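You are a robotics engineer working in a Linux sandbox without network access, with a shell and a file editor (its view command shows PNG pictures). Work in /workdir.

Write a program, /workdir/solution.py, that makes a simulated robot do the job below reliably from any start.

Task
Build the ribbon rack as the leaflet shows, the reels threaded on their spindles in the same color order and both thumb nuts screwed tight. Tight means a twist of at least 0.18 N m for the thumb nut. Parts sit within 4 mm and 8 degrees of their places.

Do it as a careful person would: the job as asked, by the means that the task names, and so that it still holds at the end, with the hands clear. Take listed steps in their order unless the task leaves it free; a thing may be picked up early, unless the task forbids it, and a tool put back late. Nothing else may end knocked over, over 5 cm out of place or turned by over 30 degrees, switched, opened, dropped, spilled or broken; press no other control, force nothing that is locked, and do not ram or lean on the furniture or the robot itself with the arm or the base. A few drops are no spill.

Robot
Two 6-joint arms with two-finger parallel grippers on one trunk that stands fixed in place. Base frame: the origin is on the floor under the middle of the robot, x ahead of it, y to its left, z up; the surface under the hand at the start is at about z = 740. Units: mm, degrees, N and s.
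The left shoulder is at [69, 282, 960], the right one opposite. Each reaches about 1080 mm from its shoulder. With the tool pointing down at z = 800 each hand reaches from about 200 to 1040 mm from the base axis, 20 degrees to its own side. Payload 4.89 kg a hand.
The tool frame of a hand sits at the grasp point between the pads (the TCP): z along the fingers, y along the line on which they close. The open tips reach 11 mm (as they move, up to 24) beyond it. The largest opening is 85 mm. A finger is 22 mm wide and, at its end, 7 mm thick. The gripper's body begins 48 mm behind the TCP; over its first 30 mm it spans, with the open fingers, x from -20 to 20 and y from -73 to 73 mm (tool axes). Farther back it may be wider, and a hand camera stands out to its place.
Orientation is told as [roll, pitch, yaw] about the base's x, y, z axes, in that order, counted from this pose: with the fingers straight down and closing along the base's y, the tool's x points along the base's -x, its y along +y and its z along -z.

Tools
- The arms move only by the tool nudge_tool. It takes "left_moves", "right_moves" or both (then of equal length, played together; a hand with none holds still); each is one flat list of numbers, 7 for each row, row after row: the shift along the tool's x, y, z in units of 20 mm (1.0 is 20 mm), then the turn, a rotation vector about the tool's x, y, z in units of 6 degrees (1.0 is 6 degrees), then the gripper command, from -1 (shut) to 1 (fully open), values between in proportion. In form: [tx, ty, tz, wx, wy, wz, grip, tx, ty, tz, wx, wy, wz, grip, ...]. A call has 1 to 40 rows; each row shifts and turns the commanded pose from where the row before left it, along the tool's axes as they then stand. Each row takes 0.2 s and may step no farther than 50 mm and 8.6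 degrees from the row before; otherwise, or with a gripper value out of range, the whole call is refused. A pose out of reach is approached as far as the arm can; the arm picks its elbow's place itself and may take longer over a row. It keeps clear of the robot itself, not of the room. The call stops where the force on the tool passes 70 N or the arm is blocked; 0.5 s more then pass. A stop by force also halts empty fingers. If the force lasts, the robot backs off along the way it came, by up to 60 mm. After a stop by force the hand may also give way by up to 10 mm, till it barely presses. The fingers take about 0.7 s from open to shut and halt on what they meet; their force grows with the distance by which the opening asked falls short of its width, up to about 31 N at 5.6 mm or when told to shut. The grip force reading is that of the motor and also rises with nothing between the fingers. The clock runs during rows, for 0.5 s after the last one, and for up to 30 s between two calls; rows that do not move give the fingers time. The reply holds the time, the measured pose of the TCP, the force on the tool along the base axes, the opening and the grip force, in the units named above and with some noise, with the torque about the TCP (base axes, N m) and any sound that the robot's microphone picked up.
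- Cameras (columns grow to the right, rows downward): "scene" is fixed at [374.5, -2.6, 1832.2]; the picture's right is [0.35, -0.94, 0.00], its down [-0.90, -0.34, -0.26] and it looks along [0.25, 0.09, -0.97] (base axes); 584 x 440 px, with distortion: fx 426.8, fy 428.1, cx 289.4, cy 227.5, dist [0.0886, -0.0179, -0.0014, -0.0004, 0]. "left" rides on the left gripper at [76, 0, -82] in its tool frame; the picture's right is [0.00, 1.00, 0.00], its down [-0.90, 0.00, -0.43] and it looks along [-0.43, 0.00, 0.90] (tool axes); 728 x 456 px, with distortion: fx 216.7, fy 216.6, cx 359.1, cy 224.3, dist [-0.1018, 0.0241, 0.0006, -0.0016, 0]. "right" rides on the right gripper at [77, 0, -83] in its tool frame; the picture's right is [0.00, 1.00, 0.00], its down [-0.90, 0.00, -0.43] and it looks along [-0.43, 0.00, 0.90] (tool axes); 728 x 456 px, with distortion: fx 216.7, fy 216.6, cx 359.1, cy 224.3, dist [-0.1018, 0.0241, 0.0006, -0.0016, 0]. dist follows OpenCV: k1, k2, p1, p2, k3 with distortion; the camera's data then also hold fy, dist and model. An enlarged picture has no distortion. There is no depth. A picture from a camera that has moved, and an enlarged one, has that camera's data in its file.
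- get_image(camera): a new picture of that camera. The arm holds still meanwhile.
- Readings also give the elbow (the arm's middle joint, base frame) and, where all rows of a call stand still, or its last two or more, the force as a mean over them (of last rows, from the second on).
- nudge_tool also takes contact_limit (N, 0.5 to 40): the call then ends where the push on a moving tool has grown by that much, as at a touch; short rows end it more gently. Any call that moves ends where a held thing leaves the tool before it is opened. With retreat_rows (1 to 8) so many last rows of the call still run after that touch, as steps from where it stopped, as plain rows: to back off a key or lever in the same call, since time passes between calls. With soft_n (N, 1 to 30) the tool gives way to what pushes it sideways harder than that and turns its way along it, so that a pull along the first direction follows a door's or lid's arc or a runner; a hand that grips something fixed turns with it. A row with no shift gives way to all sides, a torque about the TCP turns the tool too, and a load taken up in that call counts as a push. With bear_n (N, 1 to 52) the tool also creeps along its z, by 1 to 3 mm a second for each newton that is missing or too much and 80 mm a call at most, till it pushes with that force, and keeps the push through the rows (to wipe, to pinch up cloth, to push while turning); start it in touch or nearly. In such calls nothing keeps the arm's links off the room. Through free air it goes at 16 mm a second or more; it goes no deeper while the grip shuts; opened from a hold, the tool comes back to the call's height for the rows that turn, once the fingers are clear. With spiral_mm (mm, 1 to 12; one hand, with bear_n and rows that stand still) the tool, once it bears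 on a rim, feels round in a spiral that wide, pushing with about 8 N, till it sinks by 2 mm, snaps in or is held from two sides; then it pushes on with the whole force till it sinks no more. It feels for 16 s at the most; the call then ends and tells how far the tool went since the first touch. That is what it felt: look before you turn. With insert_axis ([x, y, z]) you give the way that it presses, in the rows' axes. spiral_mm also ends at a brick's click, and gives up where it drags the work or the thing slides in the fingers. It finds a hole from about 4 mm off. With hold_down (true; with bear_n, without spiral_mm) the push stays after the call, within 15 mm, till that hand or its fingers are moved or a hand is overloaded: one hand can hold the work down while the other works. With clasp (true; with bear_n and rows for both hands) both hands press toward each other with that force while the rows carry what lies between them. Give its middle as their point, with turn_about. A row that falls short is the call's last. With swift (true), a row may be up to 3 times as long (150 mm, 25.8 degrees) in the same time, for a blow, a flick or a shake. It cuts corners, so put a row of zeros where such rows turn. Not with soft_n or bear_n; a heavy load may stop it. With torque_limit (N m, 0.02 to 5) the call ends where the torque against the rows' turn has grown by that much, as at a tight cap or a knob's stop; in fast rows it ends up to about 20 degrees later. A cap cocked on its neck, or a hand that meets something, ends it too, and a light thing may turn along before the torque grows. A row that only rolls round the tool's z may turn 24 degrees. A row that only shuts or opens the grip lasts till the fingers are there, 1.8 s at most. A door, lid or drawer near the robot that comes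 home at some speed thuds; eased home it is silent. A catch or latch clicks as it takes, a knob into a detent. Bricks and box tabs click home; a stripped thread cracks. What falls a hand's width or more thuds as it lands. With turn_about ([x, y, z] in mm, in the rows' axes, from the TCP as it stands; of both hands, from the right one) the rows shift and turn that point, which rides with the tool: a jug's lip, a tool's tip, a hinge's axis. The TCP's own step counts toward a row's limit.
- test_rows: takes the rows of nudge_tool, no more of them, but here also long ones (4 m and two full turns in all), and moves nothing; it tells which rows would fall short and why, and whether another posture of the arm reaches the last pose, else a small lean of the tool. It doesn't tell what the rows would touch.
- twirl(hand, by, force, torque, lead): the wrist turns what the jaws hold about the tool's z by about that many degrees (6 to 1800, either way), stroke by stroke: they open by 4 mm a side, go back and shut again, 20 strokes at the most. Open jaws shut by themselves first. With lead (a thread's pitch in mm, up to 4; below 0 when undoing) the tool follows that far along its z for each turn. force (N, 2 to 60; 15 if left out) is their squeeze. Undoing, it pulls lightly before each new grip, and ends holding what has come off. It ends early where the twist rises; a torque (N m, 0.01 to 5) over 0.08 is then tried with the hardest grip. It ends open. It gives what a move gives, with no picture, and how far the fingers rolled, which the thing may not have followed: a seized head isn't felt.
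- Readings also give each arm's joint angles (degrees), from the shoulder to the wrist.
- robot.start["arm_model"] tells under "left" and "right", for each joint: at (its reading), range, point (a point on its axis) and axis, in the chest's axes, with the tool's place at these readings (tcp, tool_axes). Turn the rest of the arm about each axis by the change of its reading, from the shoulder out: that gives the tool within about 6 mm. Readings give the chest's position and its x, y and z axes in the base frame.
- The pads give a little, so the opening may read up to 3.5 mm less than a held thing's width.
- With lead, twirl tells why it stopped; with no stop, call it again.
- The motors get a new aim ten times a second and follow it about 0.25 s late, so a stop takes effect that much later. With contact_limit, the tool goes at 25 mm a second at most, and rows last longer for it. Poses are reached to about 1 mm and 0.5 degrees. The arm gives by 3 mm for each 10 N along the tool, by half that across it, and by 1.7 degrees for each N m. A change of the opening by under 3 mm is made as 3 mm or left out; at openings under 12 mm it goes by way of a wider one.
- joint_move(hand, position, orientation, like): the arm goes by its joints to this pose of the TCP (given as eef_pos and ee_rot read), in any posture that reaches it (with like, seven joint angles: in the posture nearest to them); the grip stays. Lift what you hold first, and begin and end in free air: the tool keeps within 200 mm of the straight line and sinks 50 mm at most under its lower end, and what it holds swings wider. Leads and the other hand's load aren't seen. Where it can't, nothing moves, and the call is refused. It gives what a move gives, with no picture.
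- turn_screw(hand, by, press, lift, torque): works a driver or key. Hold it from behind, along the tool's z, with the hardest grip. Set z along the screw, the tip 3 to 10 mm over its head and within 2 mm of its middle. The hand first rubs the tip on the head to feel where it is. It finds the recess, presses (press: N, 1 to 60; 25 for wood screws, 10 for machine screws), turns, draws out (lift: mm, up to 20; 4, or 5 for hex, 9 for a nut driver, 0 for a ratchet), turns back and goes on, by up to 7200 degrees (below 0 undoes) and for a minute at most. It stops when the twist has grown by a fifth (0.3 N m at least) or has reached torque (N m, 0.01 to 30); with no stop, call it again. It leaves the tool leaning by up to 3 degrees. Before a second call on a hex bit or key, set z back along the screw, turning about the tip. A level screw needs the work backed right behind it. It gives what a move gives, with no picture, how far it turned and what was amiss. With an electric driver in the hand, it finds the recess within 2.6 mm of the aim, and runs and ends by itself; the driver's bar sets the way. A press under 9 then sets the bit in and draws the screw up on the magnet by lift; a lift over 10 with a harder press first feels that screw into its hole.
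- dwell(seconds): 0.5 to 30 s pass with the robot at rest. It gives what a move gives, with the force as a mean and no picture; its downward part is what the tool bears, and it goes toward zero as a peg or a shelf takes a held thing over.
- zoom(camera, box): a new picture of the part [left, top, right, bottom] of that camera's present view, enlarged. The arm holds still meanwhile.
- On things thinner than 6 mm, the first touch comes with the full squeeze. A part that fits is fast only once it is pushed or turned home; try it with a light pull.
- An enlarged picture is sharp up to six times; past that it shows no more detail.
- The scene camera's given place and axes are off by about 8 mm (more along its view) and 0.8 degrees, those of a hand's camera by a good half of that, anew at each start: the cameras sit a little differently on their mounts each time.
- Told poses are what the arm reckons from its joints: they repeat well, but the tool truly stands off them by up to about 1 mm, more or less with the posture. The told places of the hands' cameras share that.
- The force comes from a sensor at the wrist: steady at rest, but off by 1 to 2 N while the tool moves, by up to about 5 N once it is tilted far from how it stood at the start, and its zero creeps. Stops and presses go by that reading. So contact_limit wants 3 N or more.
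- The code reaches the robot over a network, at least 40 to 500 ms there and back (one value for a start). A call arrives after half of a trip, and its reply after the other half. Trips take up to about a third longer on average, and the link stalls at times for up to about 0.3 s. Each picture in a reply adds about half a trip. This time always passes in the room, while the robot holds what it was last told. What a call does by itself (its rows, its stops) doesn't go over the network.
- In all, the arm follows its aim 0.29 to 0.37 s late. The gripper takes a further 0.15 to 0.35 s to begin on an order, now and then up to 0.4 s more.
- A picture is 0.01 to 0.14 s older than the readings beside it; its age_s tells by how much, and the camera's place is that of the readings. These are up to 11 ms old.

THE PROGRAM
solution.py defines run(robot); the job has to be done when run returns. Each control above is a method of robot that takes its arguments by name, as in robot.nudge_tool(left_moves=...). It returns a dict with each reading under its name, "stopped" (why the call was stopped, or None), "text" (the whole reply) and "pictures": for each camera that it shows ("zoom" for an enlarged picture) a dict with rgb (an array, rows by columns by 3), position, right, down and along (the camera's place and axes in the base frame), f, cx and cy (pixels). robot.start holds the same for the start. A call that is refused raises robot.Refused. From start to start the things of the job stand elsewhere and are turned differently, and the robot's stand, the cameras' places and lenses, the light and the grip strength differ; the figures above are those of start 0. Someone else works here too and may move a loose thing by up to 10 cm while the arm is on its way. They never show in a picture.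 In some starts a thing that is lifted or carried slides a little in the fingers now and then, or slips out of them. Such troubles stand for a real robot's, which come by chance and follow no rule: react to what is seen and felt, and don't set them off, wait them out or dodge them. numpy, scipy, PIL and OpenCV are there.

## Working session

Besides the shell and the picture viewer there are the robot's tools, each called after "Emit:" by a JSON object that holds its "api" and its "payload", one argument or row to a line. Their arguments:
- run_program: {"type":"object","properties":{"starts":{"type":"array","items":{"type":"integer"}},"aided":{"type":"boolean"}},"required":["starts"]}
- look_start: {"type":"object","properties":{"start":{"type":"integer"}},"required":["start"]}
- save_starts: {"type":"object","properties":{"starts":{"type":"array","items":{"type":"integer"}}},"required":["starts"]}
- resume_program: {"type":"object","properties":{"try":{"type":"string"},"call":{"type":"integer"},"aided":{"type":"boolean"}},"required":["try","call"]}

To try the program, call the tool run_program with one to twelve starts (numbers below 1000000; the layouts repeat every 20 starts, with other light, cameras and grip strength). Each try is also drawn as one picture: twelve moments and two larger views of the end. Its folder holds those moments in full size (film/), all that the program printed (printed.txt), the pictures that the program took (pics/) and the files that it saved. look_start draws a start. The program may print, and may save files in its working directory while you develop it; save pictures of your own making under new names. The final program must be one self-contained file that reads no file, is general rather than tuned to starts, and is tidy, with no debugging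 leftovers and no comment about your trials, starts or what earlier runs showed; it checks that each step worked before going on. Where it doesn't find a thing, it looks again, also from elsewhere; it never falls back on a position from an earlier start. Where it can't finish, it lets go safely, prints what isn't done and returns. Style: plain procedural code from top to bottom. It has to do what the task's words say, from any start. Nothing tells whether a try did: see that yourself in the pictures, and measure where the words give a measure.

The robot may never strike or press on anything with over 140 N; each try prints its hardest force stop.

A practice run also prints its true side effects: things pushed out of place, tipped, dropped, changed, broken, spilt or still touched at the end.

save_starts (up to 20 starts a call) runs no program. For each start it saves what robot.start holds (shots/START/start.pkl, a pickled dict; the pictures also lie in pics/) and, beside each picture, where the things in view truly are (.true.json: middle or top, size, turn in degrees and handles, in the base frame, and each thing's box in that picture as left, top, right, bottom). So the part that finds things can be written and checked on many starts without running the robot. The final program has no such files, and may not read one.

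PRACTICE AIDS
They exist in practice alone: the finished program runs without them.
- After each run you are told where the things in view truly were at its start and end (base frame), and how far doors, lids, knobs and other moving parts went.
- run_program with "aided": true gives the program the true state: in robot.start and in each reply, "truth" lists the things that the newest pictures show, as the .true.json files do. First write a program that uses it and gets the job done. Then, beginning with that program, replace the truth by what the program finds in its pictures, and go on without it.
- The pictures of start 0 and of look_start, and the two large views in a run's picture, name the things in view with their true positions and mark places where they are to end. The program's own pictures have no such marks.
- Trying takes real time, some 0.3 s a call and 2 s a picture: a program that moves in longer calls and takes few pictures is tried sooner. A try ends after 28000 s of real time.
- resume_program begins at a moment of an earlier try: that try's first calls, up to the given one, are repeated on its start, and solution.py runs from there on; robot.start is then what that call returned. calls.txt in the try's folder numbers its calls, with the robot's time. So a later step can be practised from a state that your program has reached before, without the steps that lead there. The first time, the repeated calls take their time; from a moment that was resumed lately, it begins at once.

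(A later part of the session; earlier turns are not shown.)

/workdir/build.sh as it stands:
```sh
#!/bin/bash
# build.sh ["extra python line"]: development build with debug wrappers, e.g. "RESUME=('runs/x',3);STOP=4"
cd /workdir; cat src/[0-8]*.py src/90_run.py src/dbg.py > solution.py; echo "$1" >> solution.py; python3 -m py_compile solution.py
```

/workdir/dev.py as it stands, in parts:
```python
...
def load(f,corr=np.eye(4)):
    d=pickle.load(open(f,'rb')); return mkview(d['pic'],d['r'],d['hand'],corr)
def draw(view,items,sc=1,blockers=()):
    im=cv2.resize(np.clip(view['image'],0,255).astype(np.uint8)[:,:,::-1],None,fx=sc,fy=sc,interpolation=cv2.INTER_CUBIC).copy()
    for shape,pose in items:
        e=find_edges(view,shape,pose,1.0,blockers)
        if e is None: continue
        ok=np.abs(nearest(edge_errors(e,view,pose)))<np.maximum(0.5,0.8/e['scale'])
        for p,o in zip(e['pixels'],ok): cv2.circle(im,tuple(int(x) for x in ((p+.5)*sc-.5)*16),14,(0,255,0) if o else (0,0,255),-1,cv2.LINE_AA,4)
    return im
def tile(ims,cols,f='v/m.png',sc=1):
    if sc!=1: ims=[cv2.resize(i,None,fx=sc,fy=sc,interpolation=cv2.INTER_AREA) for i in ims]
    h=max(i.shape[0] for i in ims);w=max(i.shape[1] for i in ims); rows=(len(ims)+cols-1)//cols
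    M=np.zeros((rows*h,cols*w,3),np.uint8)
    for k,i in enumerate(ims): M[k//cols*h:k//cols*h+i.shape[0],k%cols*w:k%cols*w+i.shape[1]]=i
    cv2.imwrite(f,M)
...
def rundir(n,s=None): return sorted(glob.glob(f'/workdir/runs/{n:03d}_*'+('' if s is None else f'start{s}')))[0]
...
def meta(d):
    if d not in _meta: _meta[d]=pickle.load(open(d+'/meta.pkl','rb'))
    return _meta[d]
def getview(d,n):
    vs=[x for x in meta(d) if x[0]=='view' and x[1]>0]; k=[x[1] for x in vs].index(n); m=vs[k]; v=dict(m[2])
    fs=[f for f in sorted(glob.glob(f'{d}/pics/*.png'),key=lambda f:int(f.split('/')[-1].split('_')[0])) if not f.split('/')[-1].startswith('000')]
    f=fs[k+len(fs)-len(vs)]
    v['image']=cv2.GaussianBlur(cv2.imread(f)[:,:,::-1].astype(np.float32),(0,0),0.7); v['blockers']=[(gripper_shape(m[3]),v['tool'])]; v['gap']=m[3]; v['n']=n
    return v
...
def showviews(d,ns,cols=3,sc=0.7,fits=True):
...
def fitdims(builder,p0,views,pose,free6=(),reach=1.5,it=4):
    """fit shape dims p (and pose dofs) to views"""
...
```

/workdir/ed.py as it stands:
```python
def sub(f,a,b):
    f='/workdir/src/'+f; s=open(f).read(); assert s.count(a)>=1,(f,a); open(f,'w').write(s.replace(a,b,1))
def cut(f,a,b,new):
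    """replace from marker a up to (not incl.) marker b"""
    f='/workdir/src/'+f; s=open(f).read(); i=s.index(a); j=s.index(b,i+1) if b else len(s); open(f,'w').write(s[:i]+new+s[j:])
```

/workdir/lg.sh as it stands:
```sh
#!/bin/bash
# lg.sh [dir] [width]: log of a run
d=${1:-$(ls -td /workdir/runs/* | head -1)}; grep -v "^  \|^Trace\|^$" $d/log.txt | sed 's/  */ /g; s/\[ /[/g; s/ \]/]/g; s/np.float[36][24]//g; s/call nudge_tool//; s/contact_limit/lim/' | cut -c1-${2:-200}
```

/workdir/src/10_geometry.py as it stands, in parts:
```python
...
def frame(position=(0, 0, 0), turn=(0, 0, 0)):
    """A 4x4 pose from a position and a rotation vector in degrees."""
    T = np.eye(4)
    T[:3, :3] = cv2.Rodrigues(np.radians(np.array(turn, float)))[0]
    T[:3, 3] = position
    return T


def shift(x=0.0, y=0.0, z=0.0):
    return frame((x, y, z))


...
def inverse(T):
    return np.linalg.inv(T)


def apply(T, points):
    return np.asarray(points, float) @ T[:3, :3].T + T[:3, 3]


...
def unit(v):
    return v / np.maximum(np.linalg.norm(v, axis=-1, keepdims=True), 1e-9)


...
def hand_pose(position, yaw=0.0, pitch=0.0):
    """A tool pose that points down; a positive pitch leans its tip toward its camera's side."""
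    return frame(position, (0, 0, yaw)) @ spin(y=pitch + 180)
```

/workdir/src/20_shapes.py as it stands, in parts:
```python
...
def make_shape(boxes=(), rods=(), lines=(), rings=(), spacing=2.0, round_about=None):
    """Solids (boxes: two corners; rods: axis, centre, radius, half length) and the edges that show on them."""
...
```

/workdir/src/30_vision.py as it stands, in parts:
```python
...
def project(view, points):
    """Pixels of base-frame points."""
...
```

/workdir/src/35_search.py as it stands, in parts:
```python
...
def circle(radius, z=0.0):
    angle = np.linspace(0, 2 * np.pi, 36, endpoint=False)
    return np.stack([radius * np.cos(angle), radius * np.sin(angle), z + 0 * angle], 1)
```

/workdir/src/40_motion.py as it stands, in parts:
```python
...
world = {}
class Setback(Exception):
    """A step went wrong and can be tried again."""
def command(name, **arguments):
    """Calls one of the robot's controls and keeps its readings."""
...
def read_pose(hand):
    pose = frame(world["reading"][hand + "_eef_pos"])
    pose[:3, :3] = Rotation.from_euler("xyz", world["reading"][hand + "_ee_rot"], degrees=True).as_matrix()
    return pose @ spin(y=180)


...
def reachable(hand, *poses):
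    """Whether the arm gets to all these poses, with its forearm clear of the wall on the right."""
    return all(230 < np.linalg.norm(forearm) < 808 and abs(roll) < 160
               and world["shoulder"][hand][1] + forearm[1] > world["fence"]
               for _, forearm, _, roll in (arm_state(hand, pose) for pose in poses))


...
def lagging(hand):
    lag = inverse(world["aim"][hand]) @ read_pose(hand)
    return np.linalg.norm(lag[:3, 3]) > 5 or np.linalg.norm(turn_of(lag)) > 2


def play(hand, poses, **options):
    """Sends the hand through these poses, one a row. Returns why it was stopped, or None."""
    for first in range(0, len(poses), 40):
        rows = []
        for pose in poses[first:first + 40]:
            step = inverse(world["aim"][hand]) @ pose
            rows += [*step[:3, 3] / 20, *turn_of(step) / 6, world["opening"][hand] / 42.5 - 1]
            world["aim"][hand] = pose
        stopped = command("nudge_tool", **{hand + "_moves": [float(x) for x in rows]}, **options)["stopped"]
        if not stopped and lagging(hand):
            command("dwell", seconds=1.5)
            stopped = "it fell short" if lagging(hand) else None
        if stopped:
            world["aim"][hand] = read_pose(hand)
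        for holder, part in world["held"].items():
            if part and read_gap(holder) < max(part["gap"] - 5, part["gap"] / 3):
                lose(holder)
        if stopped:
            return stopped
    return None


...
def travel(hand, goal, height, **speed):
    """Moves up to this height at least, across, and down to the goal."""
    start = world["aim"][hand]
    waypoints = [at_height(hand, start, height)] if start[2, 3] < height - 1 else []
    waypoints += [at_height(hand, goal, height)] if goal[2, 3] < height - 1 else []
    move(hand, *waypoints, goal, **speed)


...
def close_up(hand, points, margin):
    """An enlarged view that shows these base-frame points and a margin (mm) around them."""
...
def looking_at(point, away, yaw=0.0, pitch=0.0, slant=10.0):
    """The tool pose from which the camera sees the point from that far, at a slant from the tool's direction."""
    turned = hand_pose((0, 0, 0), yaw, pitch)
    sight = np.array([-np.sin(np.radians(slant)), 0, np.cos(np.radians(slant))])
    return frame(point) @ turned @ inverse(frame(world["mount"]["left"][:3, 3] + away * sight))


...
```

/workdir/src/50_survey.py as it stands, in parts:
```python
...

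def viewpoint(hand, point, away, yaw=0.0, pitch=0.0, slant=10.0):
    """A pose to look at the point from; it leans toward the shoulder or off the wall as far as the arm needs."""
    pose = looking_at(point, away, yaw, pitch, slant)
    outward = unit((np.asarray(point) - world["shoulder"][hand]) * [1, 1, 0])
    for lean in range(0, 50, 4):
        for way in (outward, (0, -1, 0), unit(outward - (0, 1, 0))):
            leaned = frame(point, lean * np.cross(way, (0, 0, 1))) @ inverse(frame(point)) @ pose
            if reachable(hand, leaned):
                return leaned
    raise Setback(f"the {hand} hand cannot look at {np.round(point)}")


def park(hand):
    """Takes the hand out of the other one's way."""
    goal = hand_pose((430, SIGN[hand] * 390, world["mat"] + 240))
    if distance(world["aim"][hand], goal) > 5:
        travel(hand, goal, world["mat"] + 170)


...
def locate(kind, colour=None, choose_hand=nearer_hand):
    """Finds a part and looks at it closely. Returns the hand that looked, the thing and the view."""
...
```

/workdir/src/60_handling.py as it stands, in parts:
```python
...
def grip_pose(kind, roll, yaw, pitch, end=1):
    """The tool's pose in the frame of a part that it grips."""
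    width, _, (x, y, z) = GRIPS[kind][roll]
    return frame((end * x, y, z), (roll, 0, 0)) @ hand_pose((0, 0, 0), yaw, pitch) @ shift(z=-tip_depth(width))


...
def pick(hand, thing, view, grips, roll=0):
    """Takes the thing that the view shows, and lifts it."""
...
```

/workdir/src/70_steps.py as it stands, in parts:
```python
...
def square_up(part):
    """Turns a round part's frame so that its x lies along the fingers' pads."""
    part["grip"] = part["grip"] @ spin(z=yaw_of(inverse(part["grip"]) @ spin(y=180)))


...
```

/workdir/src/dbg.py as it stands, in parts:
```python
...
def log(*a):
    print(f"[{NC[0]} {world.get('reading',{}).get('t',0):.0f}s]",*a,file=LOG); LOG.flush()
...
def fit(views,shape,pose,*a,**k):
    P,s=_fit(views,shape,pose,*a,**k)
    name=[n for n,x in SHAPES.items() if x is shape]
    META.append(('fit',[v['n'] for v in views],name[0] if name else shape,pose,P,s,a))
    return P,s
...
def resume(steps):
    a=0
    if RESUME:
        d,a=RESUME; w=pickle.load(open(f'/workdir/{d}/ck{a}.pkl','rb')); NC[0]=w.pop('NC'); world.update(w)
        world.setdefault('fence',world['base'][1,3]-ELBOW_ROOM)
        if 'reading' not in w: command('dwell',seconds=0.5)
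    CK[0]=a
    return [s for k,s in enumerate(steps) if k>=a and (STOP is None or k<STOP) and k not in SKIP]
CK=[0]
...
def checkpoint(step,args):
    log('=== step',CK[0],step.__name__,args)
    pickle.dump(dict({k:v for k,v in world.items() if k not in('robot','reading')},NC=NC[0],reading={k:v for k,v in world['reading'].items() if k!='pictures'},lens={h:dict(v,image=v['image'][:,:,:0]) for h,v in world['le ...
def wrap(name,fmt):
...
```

View /workdir/runs/016_start3/film.png

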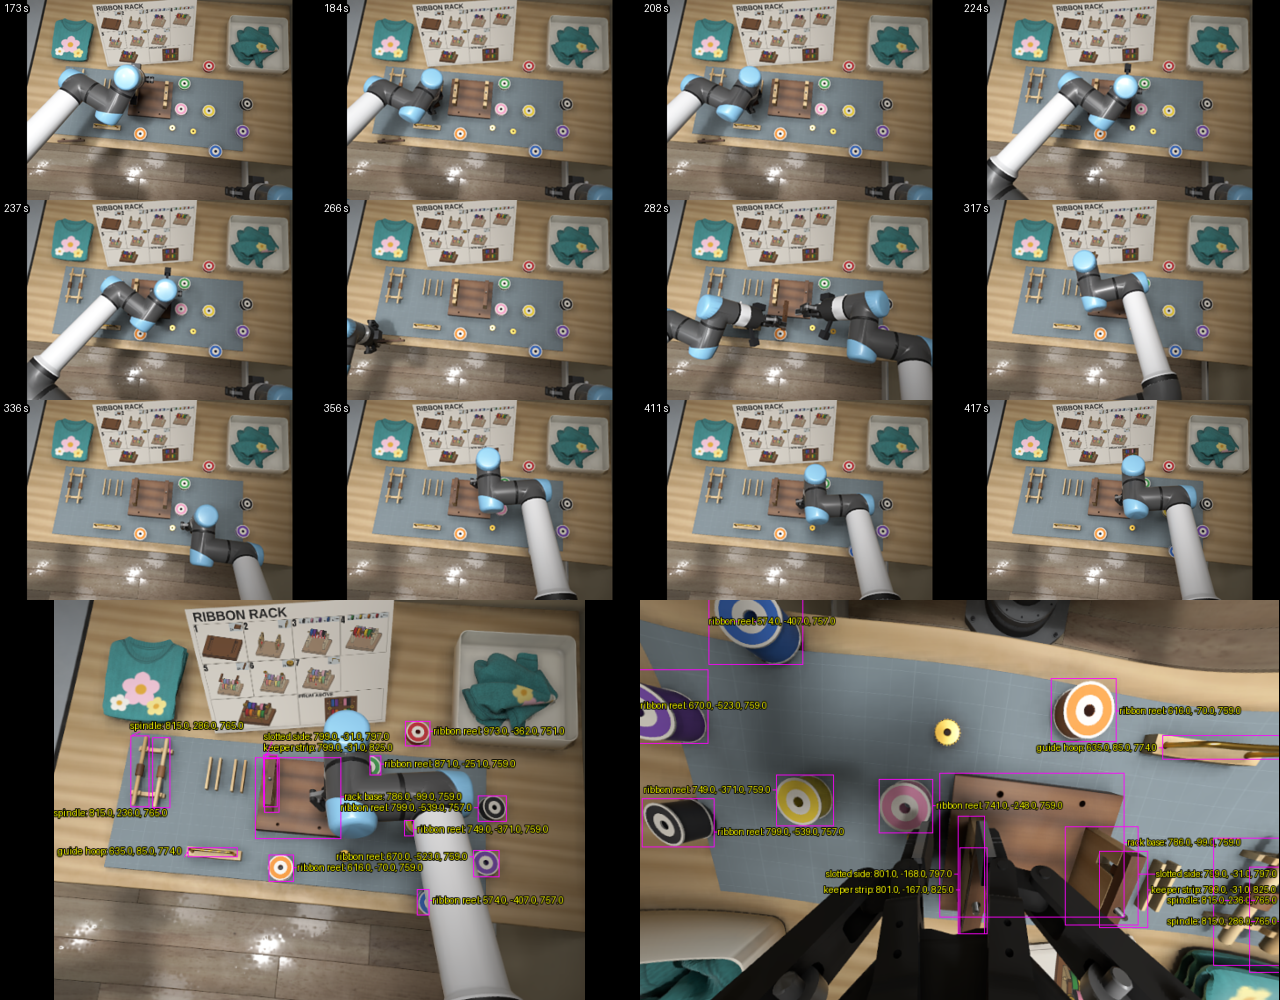

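```bash
cd /workdir && cat > t6.py <<'E'
from dev import *
d=rundir(16)
print([m[1] for m in meta(d) if m[0]=='view'][-14:])
showviews(d,[185,188,190,194,202,204],cols=3,sc=0.7)
for m in meta(d):
    if m[0]=='truth' and m[1] in (173,185,188,190,194,202,204):
        t=m[2]
        if isinstance(t,dict): t=t.get('things') or [x for v in t.values() for x in (v['things'] if isinstance(v,dict) else v)]
        print(m[1],[{k:x[k] for k in x if k not in('name','box')} for x in t if 'nut' in x['name']])
E
python3 t6.py
```

```text
[168, 170, 171, 173, 175, 181, 183, 185, 188, 190, 192, 194, 202, 204]
173 [{'centre': [657.0, -211.0, 755.0], 'size': [26.0, 26.0, 14.0], 'yaw': 124.0, 'tilt': 0, 'foot_top_z': [748.0, 762.0]}]
185 [{'centre': [657.0, -211.0, 755.0], 'size': [26.0, 26.0, 14.0], 'yaw': 124.0, 'tilt': 0, 'foot_top_z': [748.0, 762.0]}]
188 [{'centre': [657.0, -211.0, 755.0], 'size': [26.0, 26.0, 14.0], 'yaw': 124.0, 'tilt': 0, 'foot_top_z': [748.0, 762.0]}]
190 [{'centre': [657.0, -211.0, 755.0], 'size': [26.0, 26.0, 14.0], 'yaw': 124.0, 'tilt': 0, 'foot_top_z': [748.0, 762.0]}]
194 [{'centre': [657.0, -211.0, 755.0], 'size': [26.0, 26.0, 14.0], 'yaw': 124.0, 'tilt': 0, 'foot_top_z': [748.0, 762.0]}]
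202 [{'centre': [657.0, -211.0, 755.0], 'size': [26.0, 26.0, 14.0], 'yaw': 124.0, 'tilt': 0, 'foot_top_z': [748.0, 762.0]}]
204 [{'centre': [657.0, -211.0, 755.0], 'size': [26.0, 26.0, 14.0], 'yaw': 124.0, 'tilt': 0, 'foot_top_z': [748.0, 762.0]}]
```

View /workdir/v/m.png

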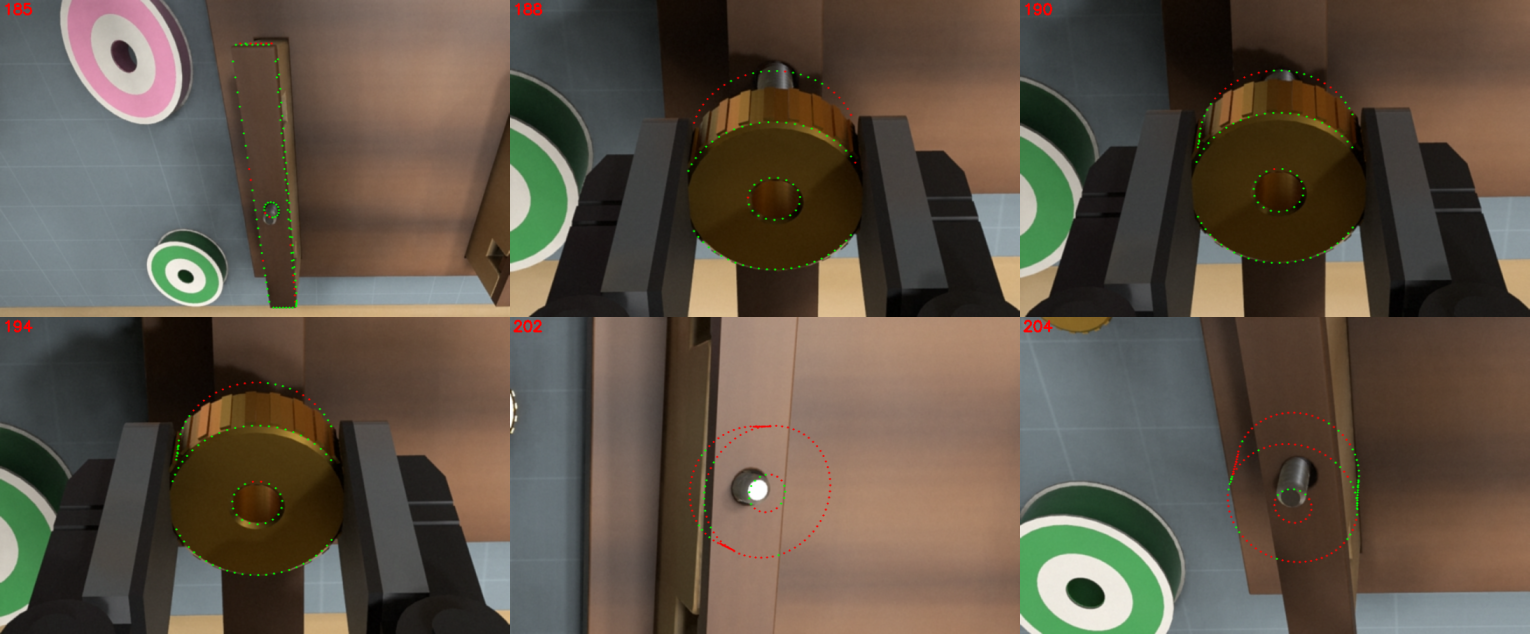

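```bash
cd /workdir && cat > t6.py <<'E'
from dev import *
d=rundir(16)
v=getview(d,188)
f=[x for x in meta(d) if x[0]=='fit' and 188 in x[1]][0]
P=f[4]; print(P[:3,3], (inverse(v['tool'])@P)[:3,3],(inverse(v['tool'])@f[3])[:3,3])
im=cv2.resize(np.clip(v['image']*1.6,0,255).astype(np.uint8)[:,:,::-1],None,fx=2,fy=2,interpolation=cv2.INTER_CUBIC)
P=f[3]@shift(*(inverse(f[3])@P)[:3,3]*[1,1,0])
for r,z,c in ((13,0,(0,255,0)),(3.7,0,(0,255,0)),(13,-10,(255,0,0)),(13,-8,(255,255,0))):
    for p in project(v,apply(P,circle(r,z))): cv2.circle(im,tuple(int(x) for x in (p+.5)*2-.5),2,c,-1)
v2=getview(d,204); v3=getview(d,175)
tile([im[100:850,400:1100],cv2.resize(np.clip(v3['image']*1.5,0,255).astype(np.uint8)[:,:,::-1],None,fx=2,fy=2,interpolation=cv2.INTER_CUBIC)[100:850,400:1100]],2)
E
python3 t6.py
```

```text
[ 800.56 -167.55  863.79] [-0.3  0.3 15.2] [ 0.4  -0.37 15.38]
```

View /workdir/v/m.png

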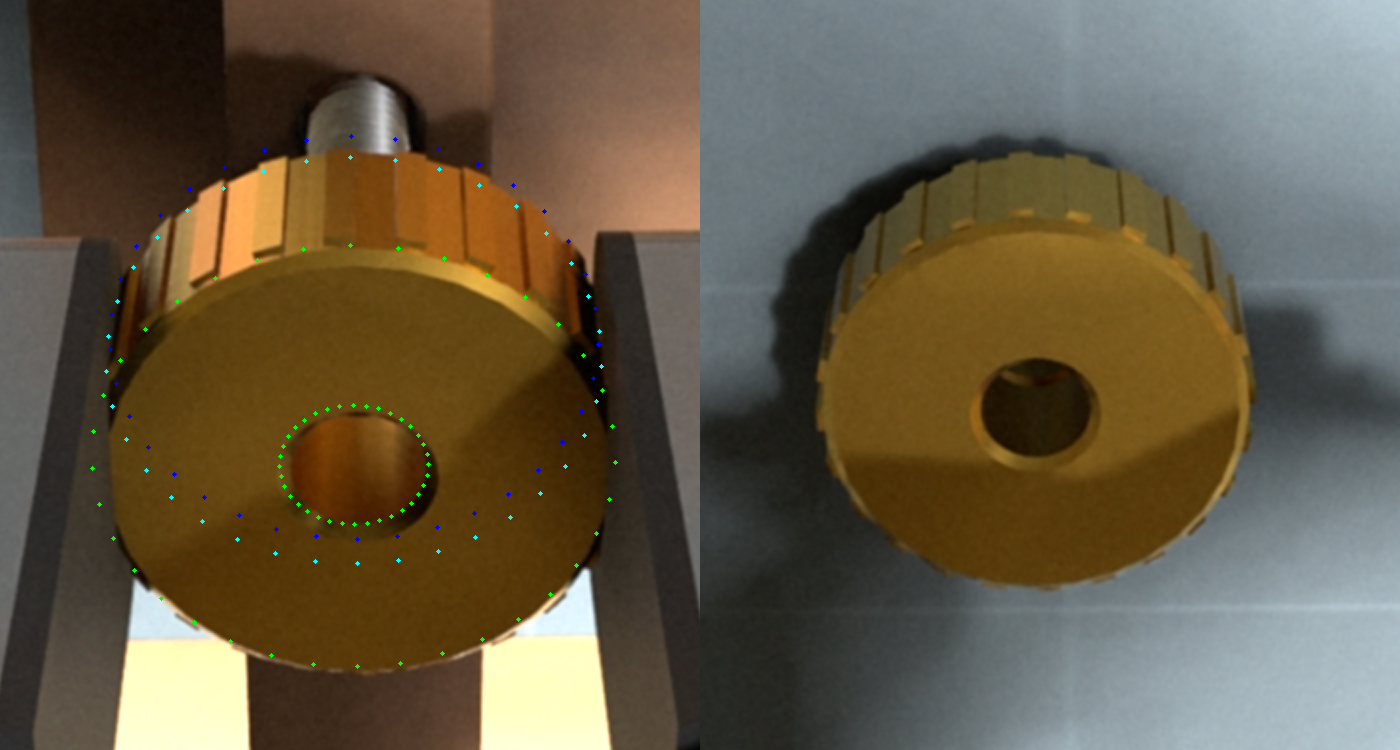

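```bash
cd /workdir && cat > v/x1.py <<'E'
RESUME=('runs/016_start3',5)
def fit_nut(side):
    hand, thing, view = locate("nut", None, lambda p:'right')
    pick(hand, thing, view, [(0, grip_pose("nut", 0, yaw, 0)) for yaw in range(0, 360, 15)])
    square_up(world["held"][hand])
    p=world['base'][:3,3]+(-170,-60,170)
    for lean in (80,):
        pose=frame(p,(lean,0,0))@hand_pose((0,0,0),90)
        log(reachable('right',pose))
        travel('right',pose,p[2],step=30)
        c=apply(pose,(0,0,24))
        for off,a in ((0,0),(1,-35)):
            travel('left',frame(c,(a,0,0))@inverse(frame(c))@looking_at(c,150,-90,25,25),p[2]+90)
            close_up('left',[c],22)
        close_up('right',[c],22)
    raise SystemError
E
./build.sh "$(cat v/x1.py)"
```

```text
(no output)
```

Emit:
{"api": "resume_program", "payload": {
  "try": "016_start3",
  "call": 168,
  "aided": true
}}

```text
start 3: the program ran to its end; ended at 487 s after 87 calls; force stops 0; side effects: none; picture: runs/017_start3/film.png
truly, at the start (base frame, mm): rack base middle [785.0, -100.0, 759.0], turned -90.0 degrees; slotted side middle [825.0, 55.0, 793.0], turned -90.0 degrees; keeper strip middle [563.0, 238.0, 748.0], turned 8.0 degrees; slotted side middle [825.0, 115.0, 793.0], turned -90.0 degrees; keeper strip middle [720.0, 94.0, 756.0], turned -154.0 degrees; spindle middle [815.0, 236.0, 765.0], turned 90.0 degrees; ribbon reel middle [973.0, -362.0, 751.0], turned -146.0 degrees; ribbon reel middle [616.0, -70.0, 759.0], turned -24.0 degrees; ribbon reel middle [749.0, -371.0, 759.0], turned 31.0 degrees; ribbon reel middle [871.0, -251.0, 759.0], turned 104.0 degrees; spindle middle [815.0, 286.0, 765.0], turned 90.0 degrees; ribbon reel middle [574.0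, -407.0, 757.0], turned -71.0 degrees; ribbon reel middle [670.0, -523.0, 759.0], turned 122.0 degrees; ribbon reel middle [746.0, -244.0, 759.0], turned 12.0 degrees; ribbon reel middle [799.0, -539.0, 757.0], turned 101.0 degrees; guide hoop middle [635.0, 85.0, 774.0], turned -90.0 degrees
truly, at the end (base frame, mm): rack base middle [785.0, -100.0, 759.0], turned -90.0 degrees; slotted side middle [798.0, -169.0, 797.0], turned -90.0 degrees; keeper strip middle [798.0, -169.0, 825.0], turned 89.0 degrees; slotted side middle [798.0, -31.0, 797.0], turned -90.0 degrees; keeper strip middle [832.0, -84.0, 778.0], turned -77.0 degrees; spindle middle [815.0, 236.0, 765.0], turned 90.0 degrees; ribbon reel middle [973.0, -362.0, 751.0], turned -146.0 degrees; ribbon reel middle [616.0, -70.0, 759.0], turned -24.0 degrees; ribbon reel middle [749.0, -371.0, 759.0], turned 31.0 degrees; ribbon reel middle [871.0, -251.0, 759.0], turned 104.0 degrees; spindle middle [815.0, 286.0, 765.0], turned 90.0 degrees; ribbon reel middle [574.0, -407.0, 757.0], turned -71.0 degrees; ribbon reel middle [670.0, -523.0, 759.0], turned 122.0 degrees; ribbon reel middle [746.0, -244.0, 759.0], turned 12.0 degrees; ribbon reel middle [799.0, -539.0, 757.0], turned 101.0 degrees; guide hoop middle [635.0, 85.0, 774.0], turned -90.0 degrees
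```

```bash
cd /workdir && ./lg.sh "" 220 | head -50; cat runs/017_start3/printed.txt | tail -5
```

```text
[168 325s] === step 5 fit_keeper ['right']
[170 306s] call dwell right {'seconds': 1.5} [429.1, -459.4, 994.1] F [1.0, 0.3, -0.6] M [-0.04, 0.13, -0.01] gap 24.8 | 
[170 306s] SHORT left 13 [658.15 263.3 852.56 0.23 12. -2.18] [608.4 -119.7 889.5 -48.29 -2.41 115.16] [36.5, 38.0, 0.0, 98.5, 176.2, 96.4, 155.3]
[170 306s] SETBACK the left hand did not get there: it fell short
[175 314s] examine left keeper@578,266,763 t0 0.54 -> None
[177 321s] examine left keeper@556,236,748 t90 0.72 -> ('keeper@556,237,748 t90 0.79', 0.99, 'TE', '[0.4 -0.2 0.1]')
[181 332s]  left {'lim': 6} [559.1, 276.6, 767.7] F [0.0, 0.3, 0.1] M [-0.02, 0.0, 0.0] gap 26.0 | 
[183 336s] pick left keeper@556,237,748 t90 0.79 [555.69 236.83 748.07 72.49 -64.04 -64.09] gap 16.0 share 0.97
[188 347s] measure_held left keeper [39.55 -7.68 -18.72 89.48 -0.25 0.15] 0.96 TE [0.4 1.2 0.8]
[188 347s] line_up left err [0.71 0.54 0.41] [-0.53 -0.14 -0.08]
[190 352s]  right {'lim': 6} [666.3, -109.8, 957.9] F [0.1, -1.5, -0.9] M [0.31, -0.05, 0.04] gap 32.8 | 
[196 364s] find_base [785.69 -98.97 769.98 0. 0. 0.14] 0.98
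[200 369s] check_part right side [13.25 -68.78 55.57 0.14 0.37 -0.31] 0.89 TE [0.9 1.3 2.1]
[203 373s] measure_held right keeper [0.44 0.3 -17.84 0. -0.11 0.25] 0.96 TE [1.1 0.7 -0.6]
[205 376s] measure_held right keeper [0.49 0.29 -17.88 0.03 -0.13 0.27] 0.99 TE [1.5 0.5 -0.6]
[207 378s] measure_held right keeper [0.47 0.3 -17.84 0.04 -0.09 0.29] 0.99 TE [1.7 0.7 -0.6]
[209 380s] measure_held right keeper [0.48 0.3 -17.86 0.06 -0.13 0.3] 0.99 TE [1. 0.5 -0.2]
[209 380s] line_up right err [-0.11 -0.84 -0.03] [0.31 -0.24 -0.2]
[210 385s]  right {'lim': 5.0} [798.5, -168.3, 850.4] F [-0.2, 0.2, 2.7] M [-0.07, -0.11, 0.01] gap 16.0 | 
[210 385s] lower high -2.03
[216 393s] check_part right keeper [13.07 -69.17 62.94 0.75 0.24 -0.64] 0.92 TE [0.9 1. 0.2]
[216 393s] === step 6 fit_keeper ['left']
[239 462s] examine left keeper@846,242,748 t90 0.59 -> None
[240 468s] SETBACK the left hand cannot look at [1031. -111. 761.]
[245 476s] SETBACK the left hand cannot look at [1031. -111. 761.]
[249 481s] SETBACK the left hand cannot look at [1031. -111. 761.]
[251 483s] SETBACK the left hand cannot look at [1031. -111. 761.]
[253 485s] SETBACK the left hand cannot look at [1031. -111. 761.]
[255 487s] real time 182.9315083026886
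[255 487s] === step 7 run end
```

```bash
cd /workdir && python3 - <<'E'
from ed import *
sub('dbg.py',"    return [s for k,s in enumerate(steps) if k>=a and (STOP is None or k<STOP) and k not in SKIP]","    CK[:]=[k for k,s in enumerate(steps) if k>=a and (STOP is None or k<STOP) and k not in SKIP]+[99]\n    return [steps[k] for k in CK[:-1]]")
sub('dbg.py',"; CK[0]+=1","; CK[:]=CK[1:] or [99]")
E
sed -i "1s/.*/RESUME=('runs\/014_start3',3);SKIP=(3,4,5,6)/" v/x1.py; ./build.sh "$(cat v/x1.py)"
```

```text
(no output)
```

Emit:
{"api": "resume_program", "payload": {
  "try": "014_start3",
  "call": 89,
  "aided": true
}}

```text
start 3: the program ran to its end; ended at 226 s after 21 calls; force stops 0; side effects: ribbon nut is still touched; picture: runs/018_start3/film.png
truly, at the start (base frame, mm): rack base middle [785.0, -100.0, 759.0], turned -90.0 degrees; slotted side middle [825.0, 55.0, 793.0], turned -90.0 degrees; keeper strip middle [563.0, 238.0, 748.0], turned 8.0 degrees; slotted side middle [825.0, 115.0, 793.0], turned -90.0 degrees; keeper strip middle [720.0, 94.0, 756.0], turned -154.0 degrees; spindle middle [815.0, 236.0, 765.0], turned 90.0 degrees; ribbon reel middle [973.0, -362.0, 751.0], turned -146.0 degrees; ribbon reel middle [616.0, -70.0, 759.0], turned -24.0 degrees; ribbon reel middle [749.0, -371.0, 759.0], turned 31.0 degrees; ribbon reel middle [871.0, -251.0, 759.0], turned 104.0 degrees; spindle middle [815.0, 286.0, 765.0], turned 90.0 degrees; ribbon reel middle [574.0, -407.0, 757.0], turned -71.0 degrees; ribbon reel middle [670.0, -523.0, 759.0], turned 122.0 degrees; ribbon reel middle [746.0, -244.0, 759.0], turned 12.0 degrees; ribbon reel middle [799.0, -539.0, 757.0], turned 101.0 degrees; guide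 hoop middle [635.0, 85.0, 774.0], turned -90.0 degrees
truly, at the end (base frame, mm): rack base middle [787.0, -100.0, 759.0], turned -90.0 degrees; slotted side middle [801.0, -168.0, 797.0], turned -90.0 degrees; keeper strip middle [563.0, 238.0, 748.0], turned 8.0 degrees; slotted side middle [799.0, -31.0, 797.0], turned -89.0 degrees; keeper strip middle [720.0, 94.0, 756.0], turned -154.0 degrees; spindle middle [815.0, 236.0, 765.0], turned 90.0 degrees; ribbon reel middle [973.0, -362.0, 751.0], turned -146.0 degrees; ribbon reel middle [616.0, -70.0, 759.0], turned -24.0 degrees; ribbon reel middle [749.0, -371.0, 759.0], turned 31.0 degrees; ribbon reel middle [871.0, -251.0, 759.0], turned 104.0 degrees; spindle middle [815.0, 286.0, 765.0], turned 90.0 degrees; ribbon reel middle [574.0, -407.0, 757.0], turned -71.0 degrees; ribbon reel middle [670.0, -523.0, 759.0], turned 122.0 degrees; ribbon reel middle [746.0, -244.0, 759.0], turned 12.0 degrees; ribbon reel middle [799.0, -539.0, 757.0], turned 101.0 degrees; guide hoop middle [635.0, 85.0, 774.0], turned -90.0 degrees
, another exception occurred:

Traceback (most recent call last):
  File "solution.py", line 1469, in run
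    try: _run(robot)
         ~~~~^^^^^^^
  File "solution.py", line 1433, in run
    back_off()
    ~~~~~~~~^^
  File "solution.py", line 1415, in back_off
    move(hand, at_height(hand, world["aim"][hand], world["mat"] + 135), step=15)
    ~~~~^^^^^^^^^^^^^^^^^^^^^^^^^^^^^^^^^^^^^^^^^^^^^^^^^^^^^^^^^^^^^^^^^^^^^^^^
  File "solution.py", line 573, in move
    raise Setback(f"the {hand} hand did not get there: {stopped}")
<run_path>.Setback: the right hand did not get there: it fell short
```

```bash
cd /workdir && ./lg.sh "" 220 | head -50; cat > t6.py <<'E'
from dev import *
d=rundir(18)
ns=[m[1] for m in meta(d) if m[0]=='view'][-3:]
showviews(d,ns,cols=3,sc=0.7,fits=False)
E
python3 t6.py
```

```text
[89 173s] === step 7 fit_nut ['right']
[93 181s] examine right nut@654,-305,786 t4 0.93 -> None
[95 186s] examine right nut@651,-305,762 t0 0.95 -> ('nut@651,-305,762 t0 0.93', 1.0)
[99 193s]  right {'lim': 6} [651.6, -304.8, 776.6] F [0.2, 0.0, 0.1] M [-0.01, 0.03, 0.01] gap 35.2 | 
[101 196s] pick right nut@651,-305,762 t0 0.93 [651.49 -305.05 761.95 -0.01 0.03 0.] gap 25.2 share 0.84
[101 196s] True
[103 207s]  left {} [606.3, -157.8, 995.5] F [0.3, -0.9, -0.3] M [0.1, 0.01, 0.03] gap 30.0 | left hand out of reach, approached as far as the arm can: row 21 (row 21: joint 3 at its end (1 is at the shoulder); short by 
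[104 209s] call dwell right {'seconds': 1.5} [616.0, -159.8, 939.7] F [0.8, -2.7, -1.1] M [0.23, -0.06, 0.18] gap 25.2 | 
[104 209s] SHORT left 23 [615.77 -169.74 977.96 19.61 19.61 -88.44] [606.1 -158.1 995.7 19.45 19.3 -88.5] [42.4, 68.9, 0.0, 1.3, 53.1, 108.1, -44.8]
[104 209s] SETBACK the left hand did not get there: it fell short
[108 222s] call dwell right {'seconds': 1.5} [732.4, -193.1, 811.1] F [-8.9, -2.8, 24.9] M [0.63, -0.42, 0.17] gap 25.2 | 
[108 222s] SHORT right 22 [731.53 -195.12 800.03 -0.79 11.98 7.55] [732.4 -193.1 811.1 0.12 10.55 8.39] [7.5, 45.2, 0.0, 74.3, 108.9, 89.3, -0.9]
[108 222s] SETBACK the right hand did not get there: it fell short
[110 226s] call dwell right {'seconds': 1.5} [733.3, -192.8, 871.5] F [-0.2, -0.2, -0.1] M [0.05, -0.04, 0.0] gap 25.2 | 
[110 226s] SHORT right 8 [732.4 -193.1 882.82 0.12 10.55 8.39] [733.3 -192.8 871.5 -0.72 11.69 7.96] [7.8, 42.2, 0.0, 69.7, 100.1, 90.0, -0.2]
[110 226s] Traceback (most recent call last):
<run_path>.Setback: the right hand did not get there: it fell short
During handling of the above exception, another exception occurred:
<run_path>.Setback: the right hand did not get there: it fell short
[110 226s] real time 36.840609312057495
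[110 226s] === step 8 run end
```

View /workdir/v/m.png

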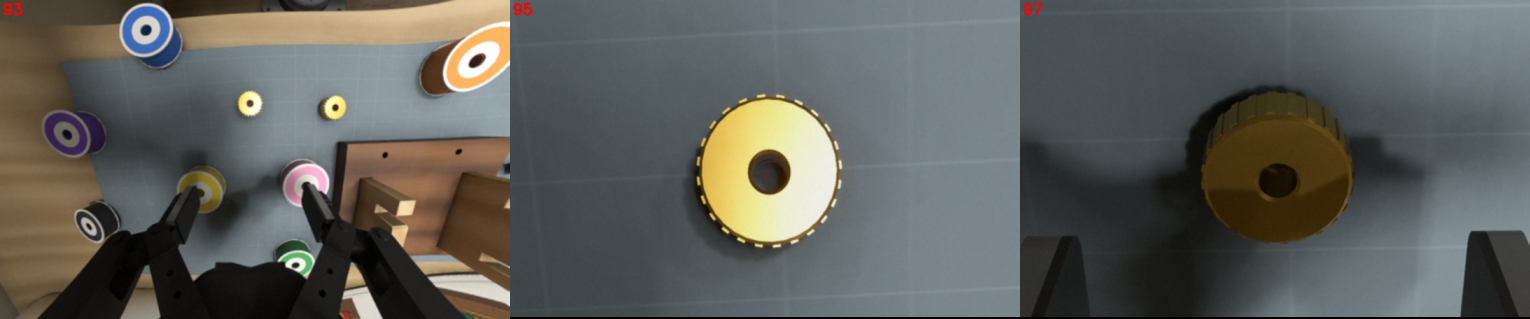

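```bash
cd /workdir && python3 - <<'E'
from ed import *
cut('50_survey.py','def viewpoint','def park','''def viewpoint(hand, point, away, yaw=0.0, pitch=0.0, slant=10.0):
    """A pose over all the things to look at the point from; it leans as far as the arm's reach asks."""
    outward = unit((np.asarray(point) - world["shoulder"][hand]) * [1, 1, 0])
    for lean in range(0, 56, 4):
        for way in (outward, (0, -1, 0), unit(outward - (0, 1, 0))):
            leaning = frame(point, lean * np.cross(way, (0, 0, 1))) @ inverse(frame(point))
            poses = (leaning @ looking_at(point, away + more, yaw, pitch, slant) for more in range(0, 400, 10))
            pose = next(pose for pose in poses if pose[2, 3] > world["mat"] + 130)
            if reachable(hand, pose):
                return pose
    raise Setback(f"the {hand} hand cannot look at {np.round(point)}")


''')
sub('40_motion.py','''        if not stopped and lagging(hand):
            command("dwell", seconds=1.5)
            stopped = "it fell short" if lagging(hand) else None
        if stopped:
            world["aim"][hand] = read_pose(hand)
''','''        if stopped:
            world["aim"][hand] = read_pose(hand)
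        elif lagging(hand):
            command("dwell", seconds=1.5)
            stopped = "it fell short" if lagging(hand) else None
''')
sub('90_run.py','''        world["aim"][hand] = read_pose(hand)
        if not''','''        if not''')
E
sed -i "s/+(-170,-60,170)/+(-200,100,170)/" v/x1.py; ./build.sh "$(cat v/x1.py)"
```

```text
(no output)
```

Emit:
{"api": "resume_program", "payload": {
  "try": "014_start3",
  "call": 89
}}

```text
start 3: the program ran to its end; ended at 210 s after 18 calls; force stops 0; side effects: ribbon nut is still touched; picture: runs/019_start3/film.png
truly, at the start (base frame, mm): rack base middle [785.0, -100.0, 759.0], turned -90.0 degrees; slotted side middle [825.0, 55.0, 793.0], turned -90.0 degrees; keeper strip middle [563.0, 238.0, 748.0], turned 8.0 degrees; slotted side middle [825.0, 115.0, 793.0], turned -90.0 degrees; keeper strip middle [720.0, 94.0, 756.0], turned -154.0 degrees; spindle middle [815.0, 236.0, 765.0], turned 90.0 degrees; ribbon reel middle [973.0, -362.0, 751.0], turned -146.0 degrees; ribbon reel middle [616.0, -70.0, 759.0], turned -24.0 degrees; ribbon reel middle [749.0, -371.0, 759.0], turned 31.0 degrees; ribbon reel middle [871.0, -251.0, 759.0], turned 104.0 degrees; spindle middle [815.0, 286.0, 765.0], turned 90.0 degrees; ribbon reel middle [574.0, -407.0, 757.0], turned -71.0 degrees; ribbon reel middle [670.0, -523.0, 759.0], turned 122.0 degrees; ribbon reel middle [746.0, -244.0, 759.0], turned 12.0 degrees; ribbon reel middle [799.0, -539.0, 757.0], turned 101.0 degrees; guide hoop middle [635.0, 85.0, 774.0], turned -90.0 degrees
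truly, at the end (base frame, mm): rack base middle [785.0, -100.0, 759.0], turned -90.0 degrees; slotted side middle [798.0, -169.0, 797.0], turned -90.0 degrees; keeper strip middle [563.0, 238.0, 748.0], turned 8.0 degrees; slotted side middle [798.0, -31.0, 797.0], turned -90.0 degrees; keeper strip middle [720.0, 94.0, 756.0], turned -154.0 degrees; spindle middle [815.0, 236.0, 765.0], turned 90.0 degrees; ribbon reel middle [973.0, -362.0, 751.0], turned -146.0 degrees; ribbon reel middle [749.0, -371.0, 759.0], turned 31.0 degrees; ribbon reel middle [871.0, -251.0, 759.0], turned 104.0 degrees; spindle middle [815.0, 286.0, 765.0], turned 90.0 degrees; ribbon reel middle [574.0, -407.0, 757.0], turned -71.0 degrees; ribbon reel middle [670.0, -523.0, 759.0], turned 122.0 degrees; ribbon reel middle [746.0, -244.0, 759.0], turned 12.0 degrees; ribbon reel middle [799.0, -539.0, 757.0], turned 101.0 degrees; guide hoop middle [635.0, 85.0, 774.0], turned -90.0 degrees; thumb nut middle [657.0, -211.0, 755.0], turned 124.0 degrees
Traceback (most recent call last):
  File "solution.py", line 1469, in run
    try: _run(robot)
         ~~~~^^^^^^^
  File "solution.py", line 1429, in run
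    step(*arguments)
    ~~~~^^^^^^^^^^^^
  File "solution.py", line 1548, in fit_nut
    raise SystemError
SystemError
```

```bash
cd /workdir && ./lg.sh "" 220 | head -50; sed -i 's/rundir(18)/rundir(19)/' t6.py; python3 t6.py
```

```text
[89 173s] === step 7 fit_nut ['right']
[93 181s] examine right nut@654,-305,786 t4 0.93 -> None
[95 185s] examine right nut@651,-306,762 t0 0.96 -> ('nut@651,-305,762 t0 0.92', 0.98)
[99 191s]  right {'lim': 6} [651.7, -305.2, 776.8] F [-0.1, -0.2, 0.1] M [0.02, 0.0, 0.0] gap 35.2 | 
[101 195s] pick right nut@651,-305,762 t0 0.92 [651.39 -305.07 761.91 0.01 0.04 0.] gap 25.2 share 0.87
[101 195s] True
[107 210s] Traceback (most recent call last):
SystemError
[107 210s] real time 26.991102933883667
[107 210s] === step 8 run end
```

View /workdir/v/m.png

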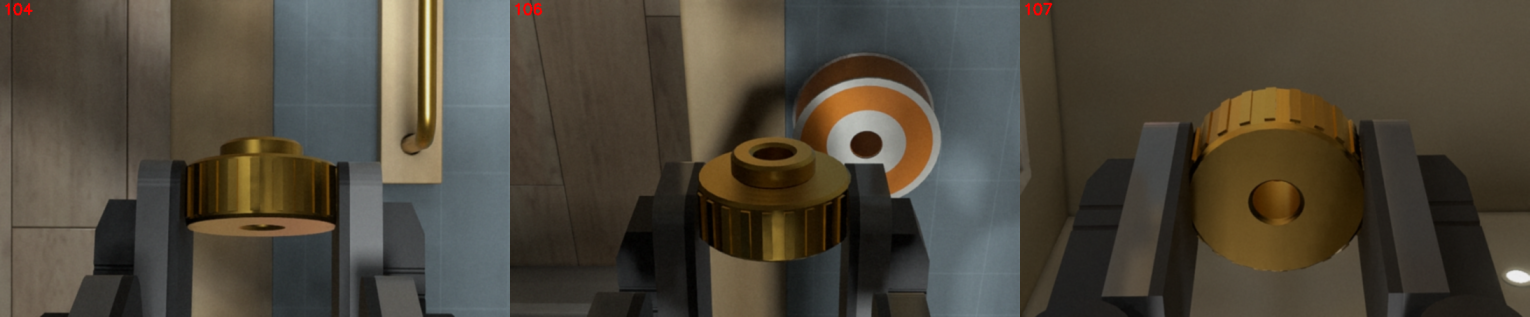

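```bash
cd /workdir && cat > t6.py <<'E'
from dev import *
d=rundir(19); w=pickle.load(open(d+'/world.pkl','rb'))
vs=[getview(d,n) for n in (104,106,107)]
for v in vs[:2]: v['blockers']+=vs[2]['blockers']
P0=vs[2]['tool']@w['held']['right']['grip']
def B(r0,r1,t,rb,h,rh,c):
    return make_shape(rods=[(2,(0,0,-t/2),r1-0.2,t/2-c),(2,(0,0,-h/2),rb-0.1,h/2-0.3)],rings=[(2,(0,0,0),r0),(2,(0,0,-t+c),r1),(2,(0,0,-c),r1),(2,(0,0,-t),rb),(2,(0,0,-h+0.3),rb),(2,(0,0,0),rh),(2,(0,0,-h),rh)],spacing=1.0,round_about=2)
p0=[12.1,12.8,10,7,14,3.8,0.7]
ims=[]
for v in vs:
    P,s=fit([v],B(*p0),P0,(1,1,1,0.5,0.5,0),2.5); print((inverse(P0)@P)[:3,3],s)
    p,s,P=fitdims(B,p0,[v],P,(0,1,2),reach=1.0); print(p,s)
    ims.append(draw(v,[(B(*p[:7]),P)],2)[200:800,400:1100])
tile(ims,3,sc=0.75)
E
python3 t6.py
```

```text
[ 0.12 -1.25  1.02] 0.8316831683168316
[12.38 12.59  9.83  7.15 13.86  3.83  0.02  0.35 -0.23  0.05] 0.940190266622549
[ 0.66 -1.32  0.56] 0.9506726457399103
[12.07 12.99 10.23  6.78 14.12  3.92  0.72  0.09 -0.06 -0.03] 0.8392352516805525
[-1.17  0.11  1.93] 0.9725274725274725
[12.26 12.82 10.15  7.17 14.16  3.86  0.63 -0.09  0.02  0.21] 0.9270632998077404
```

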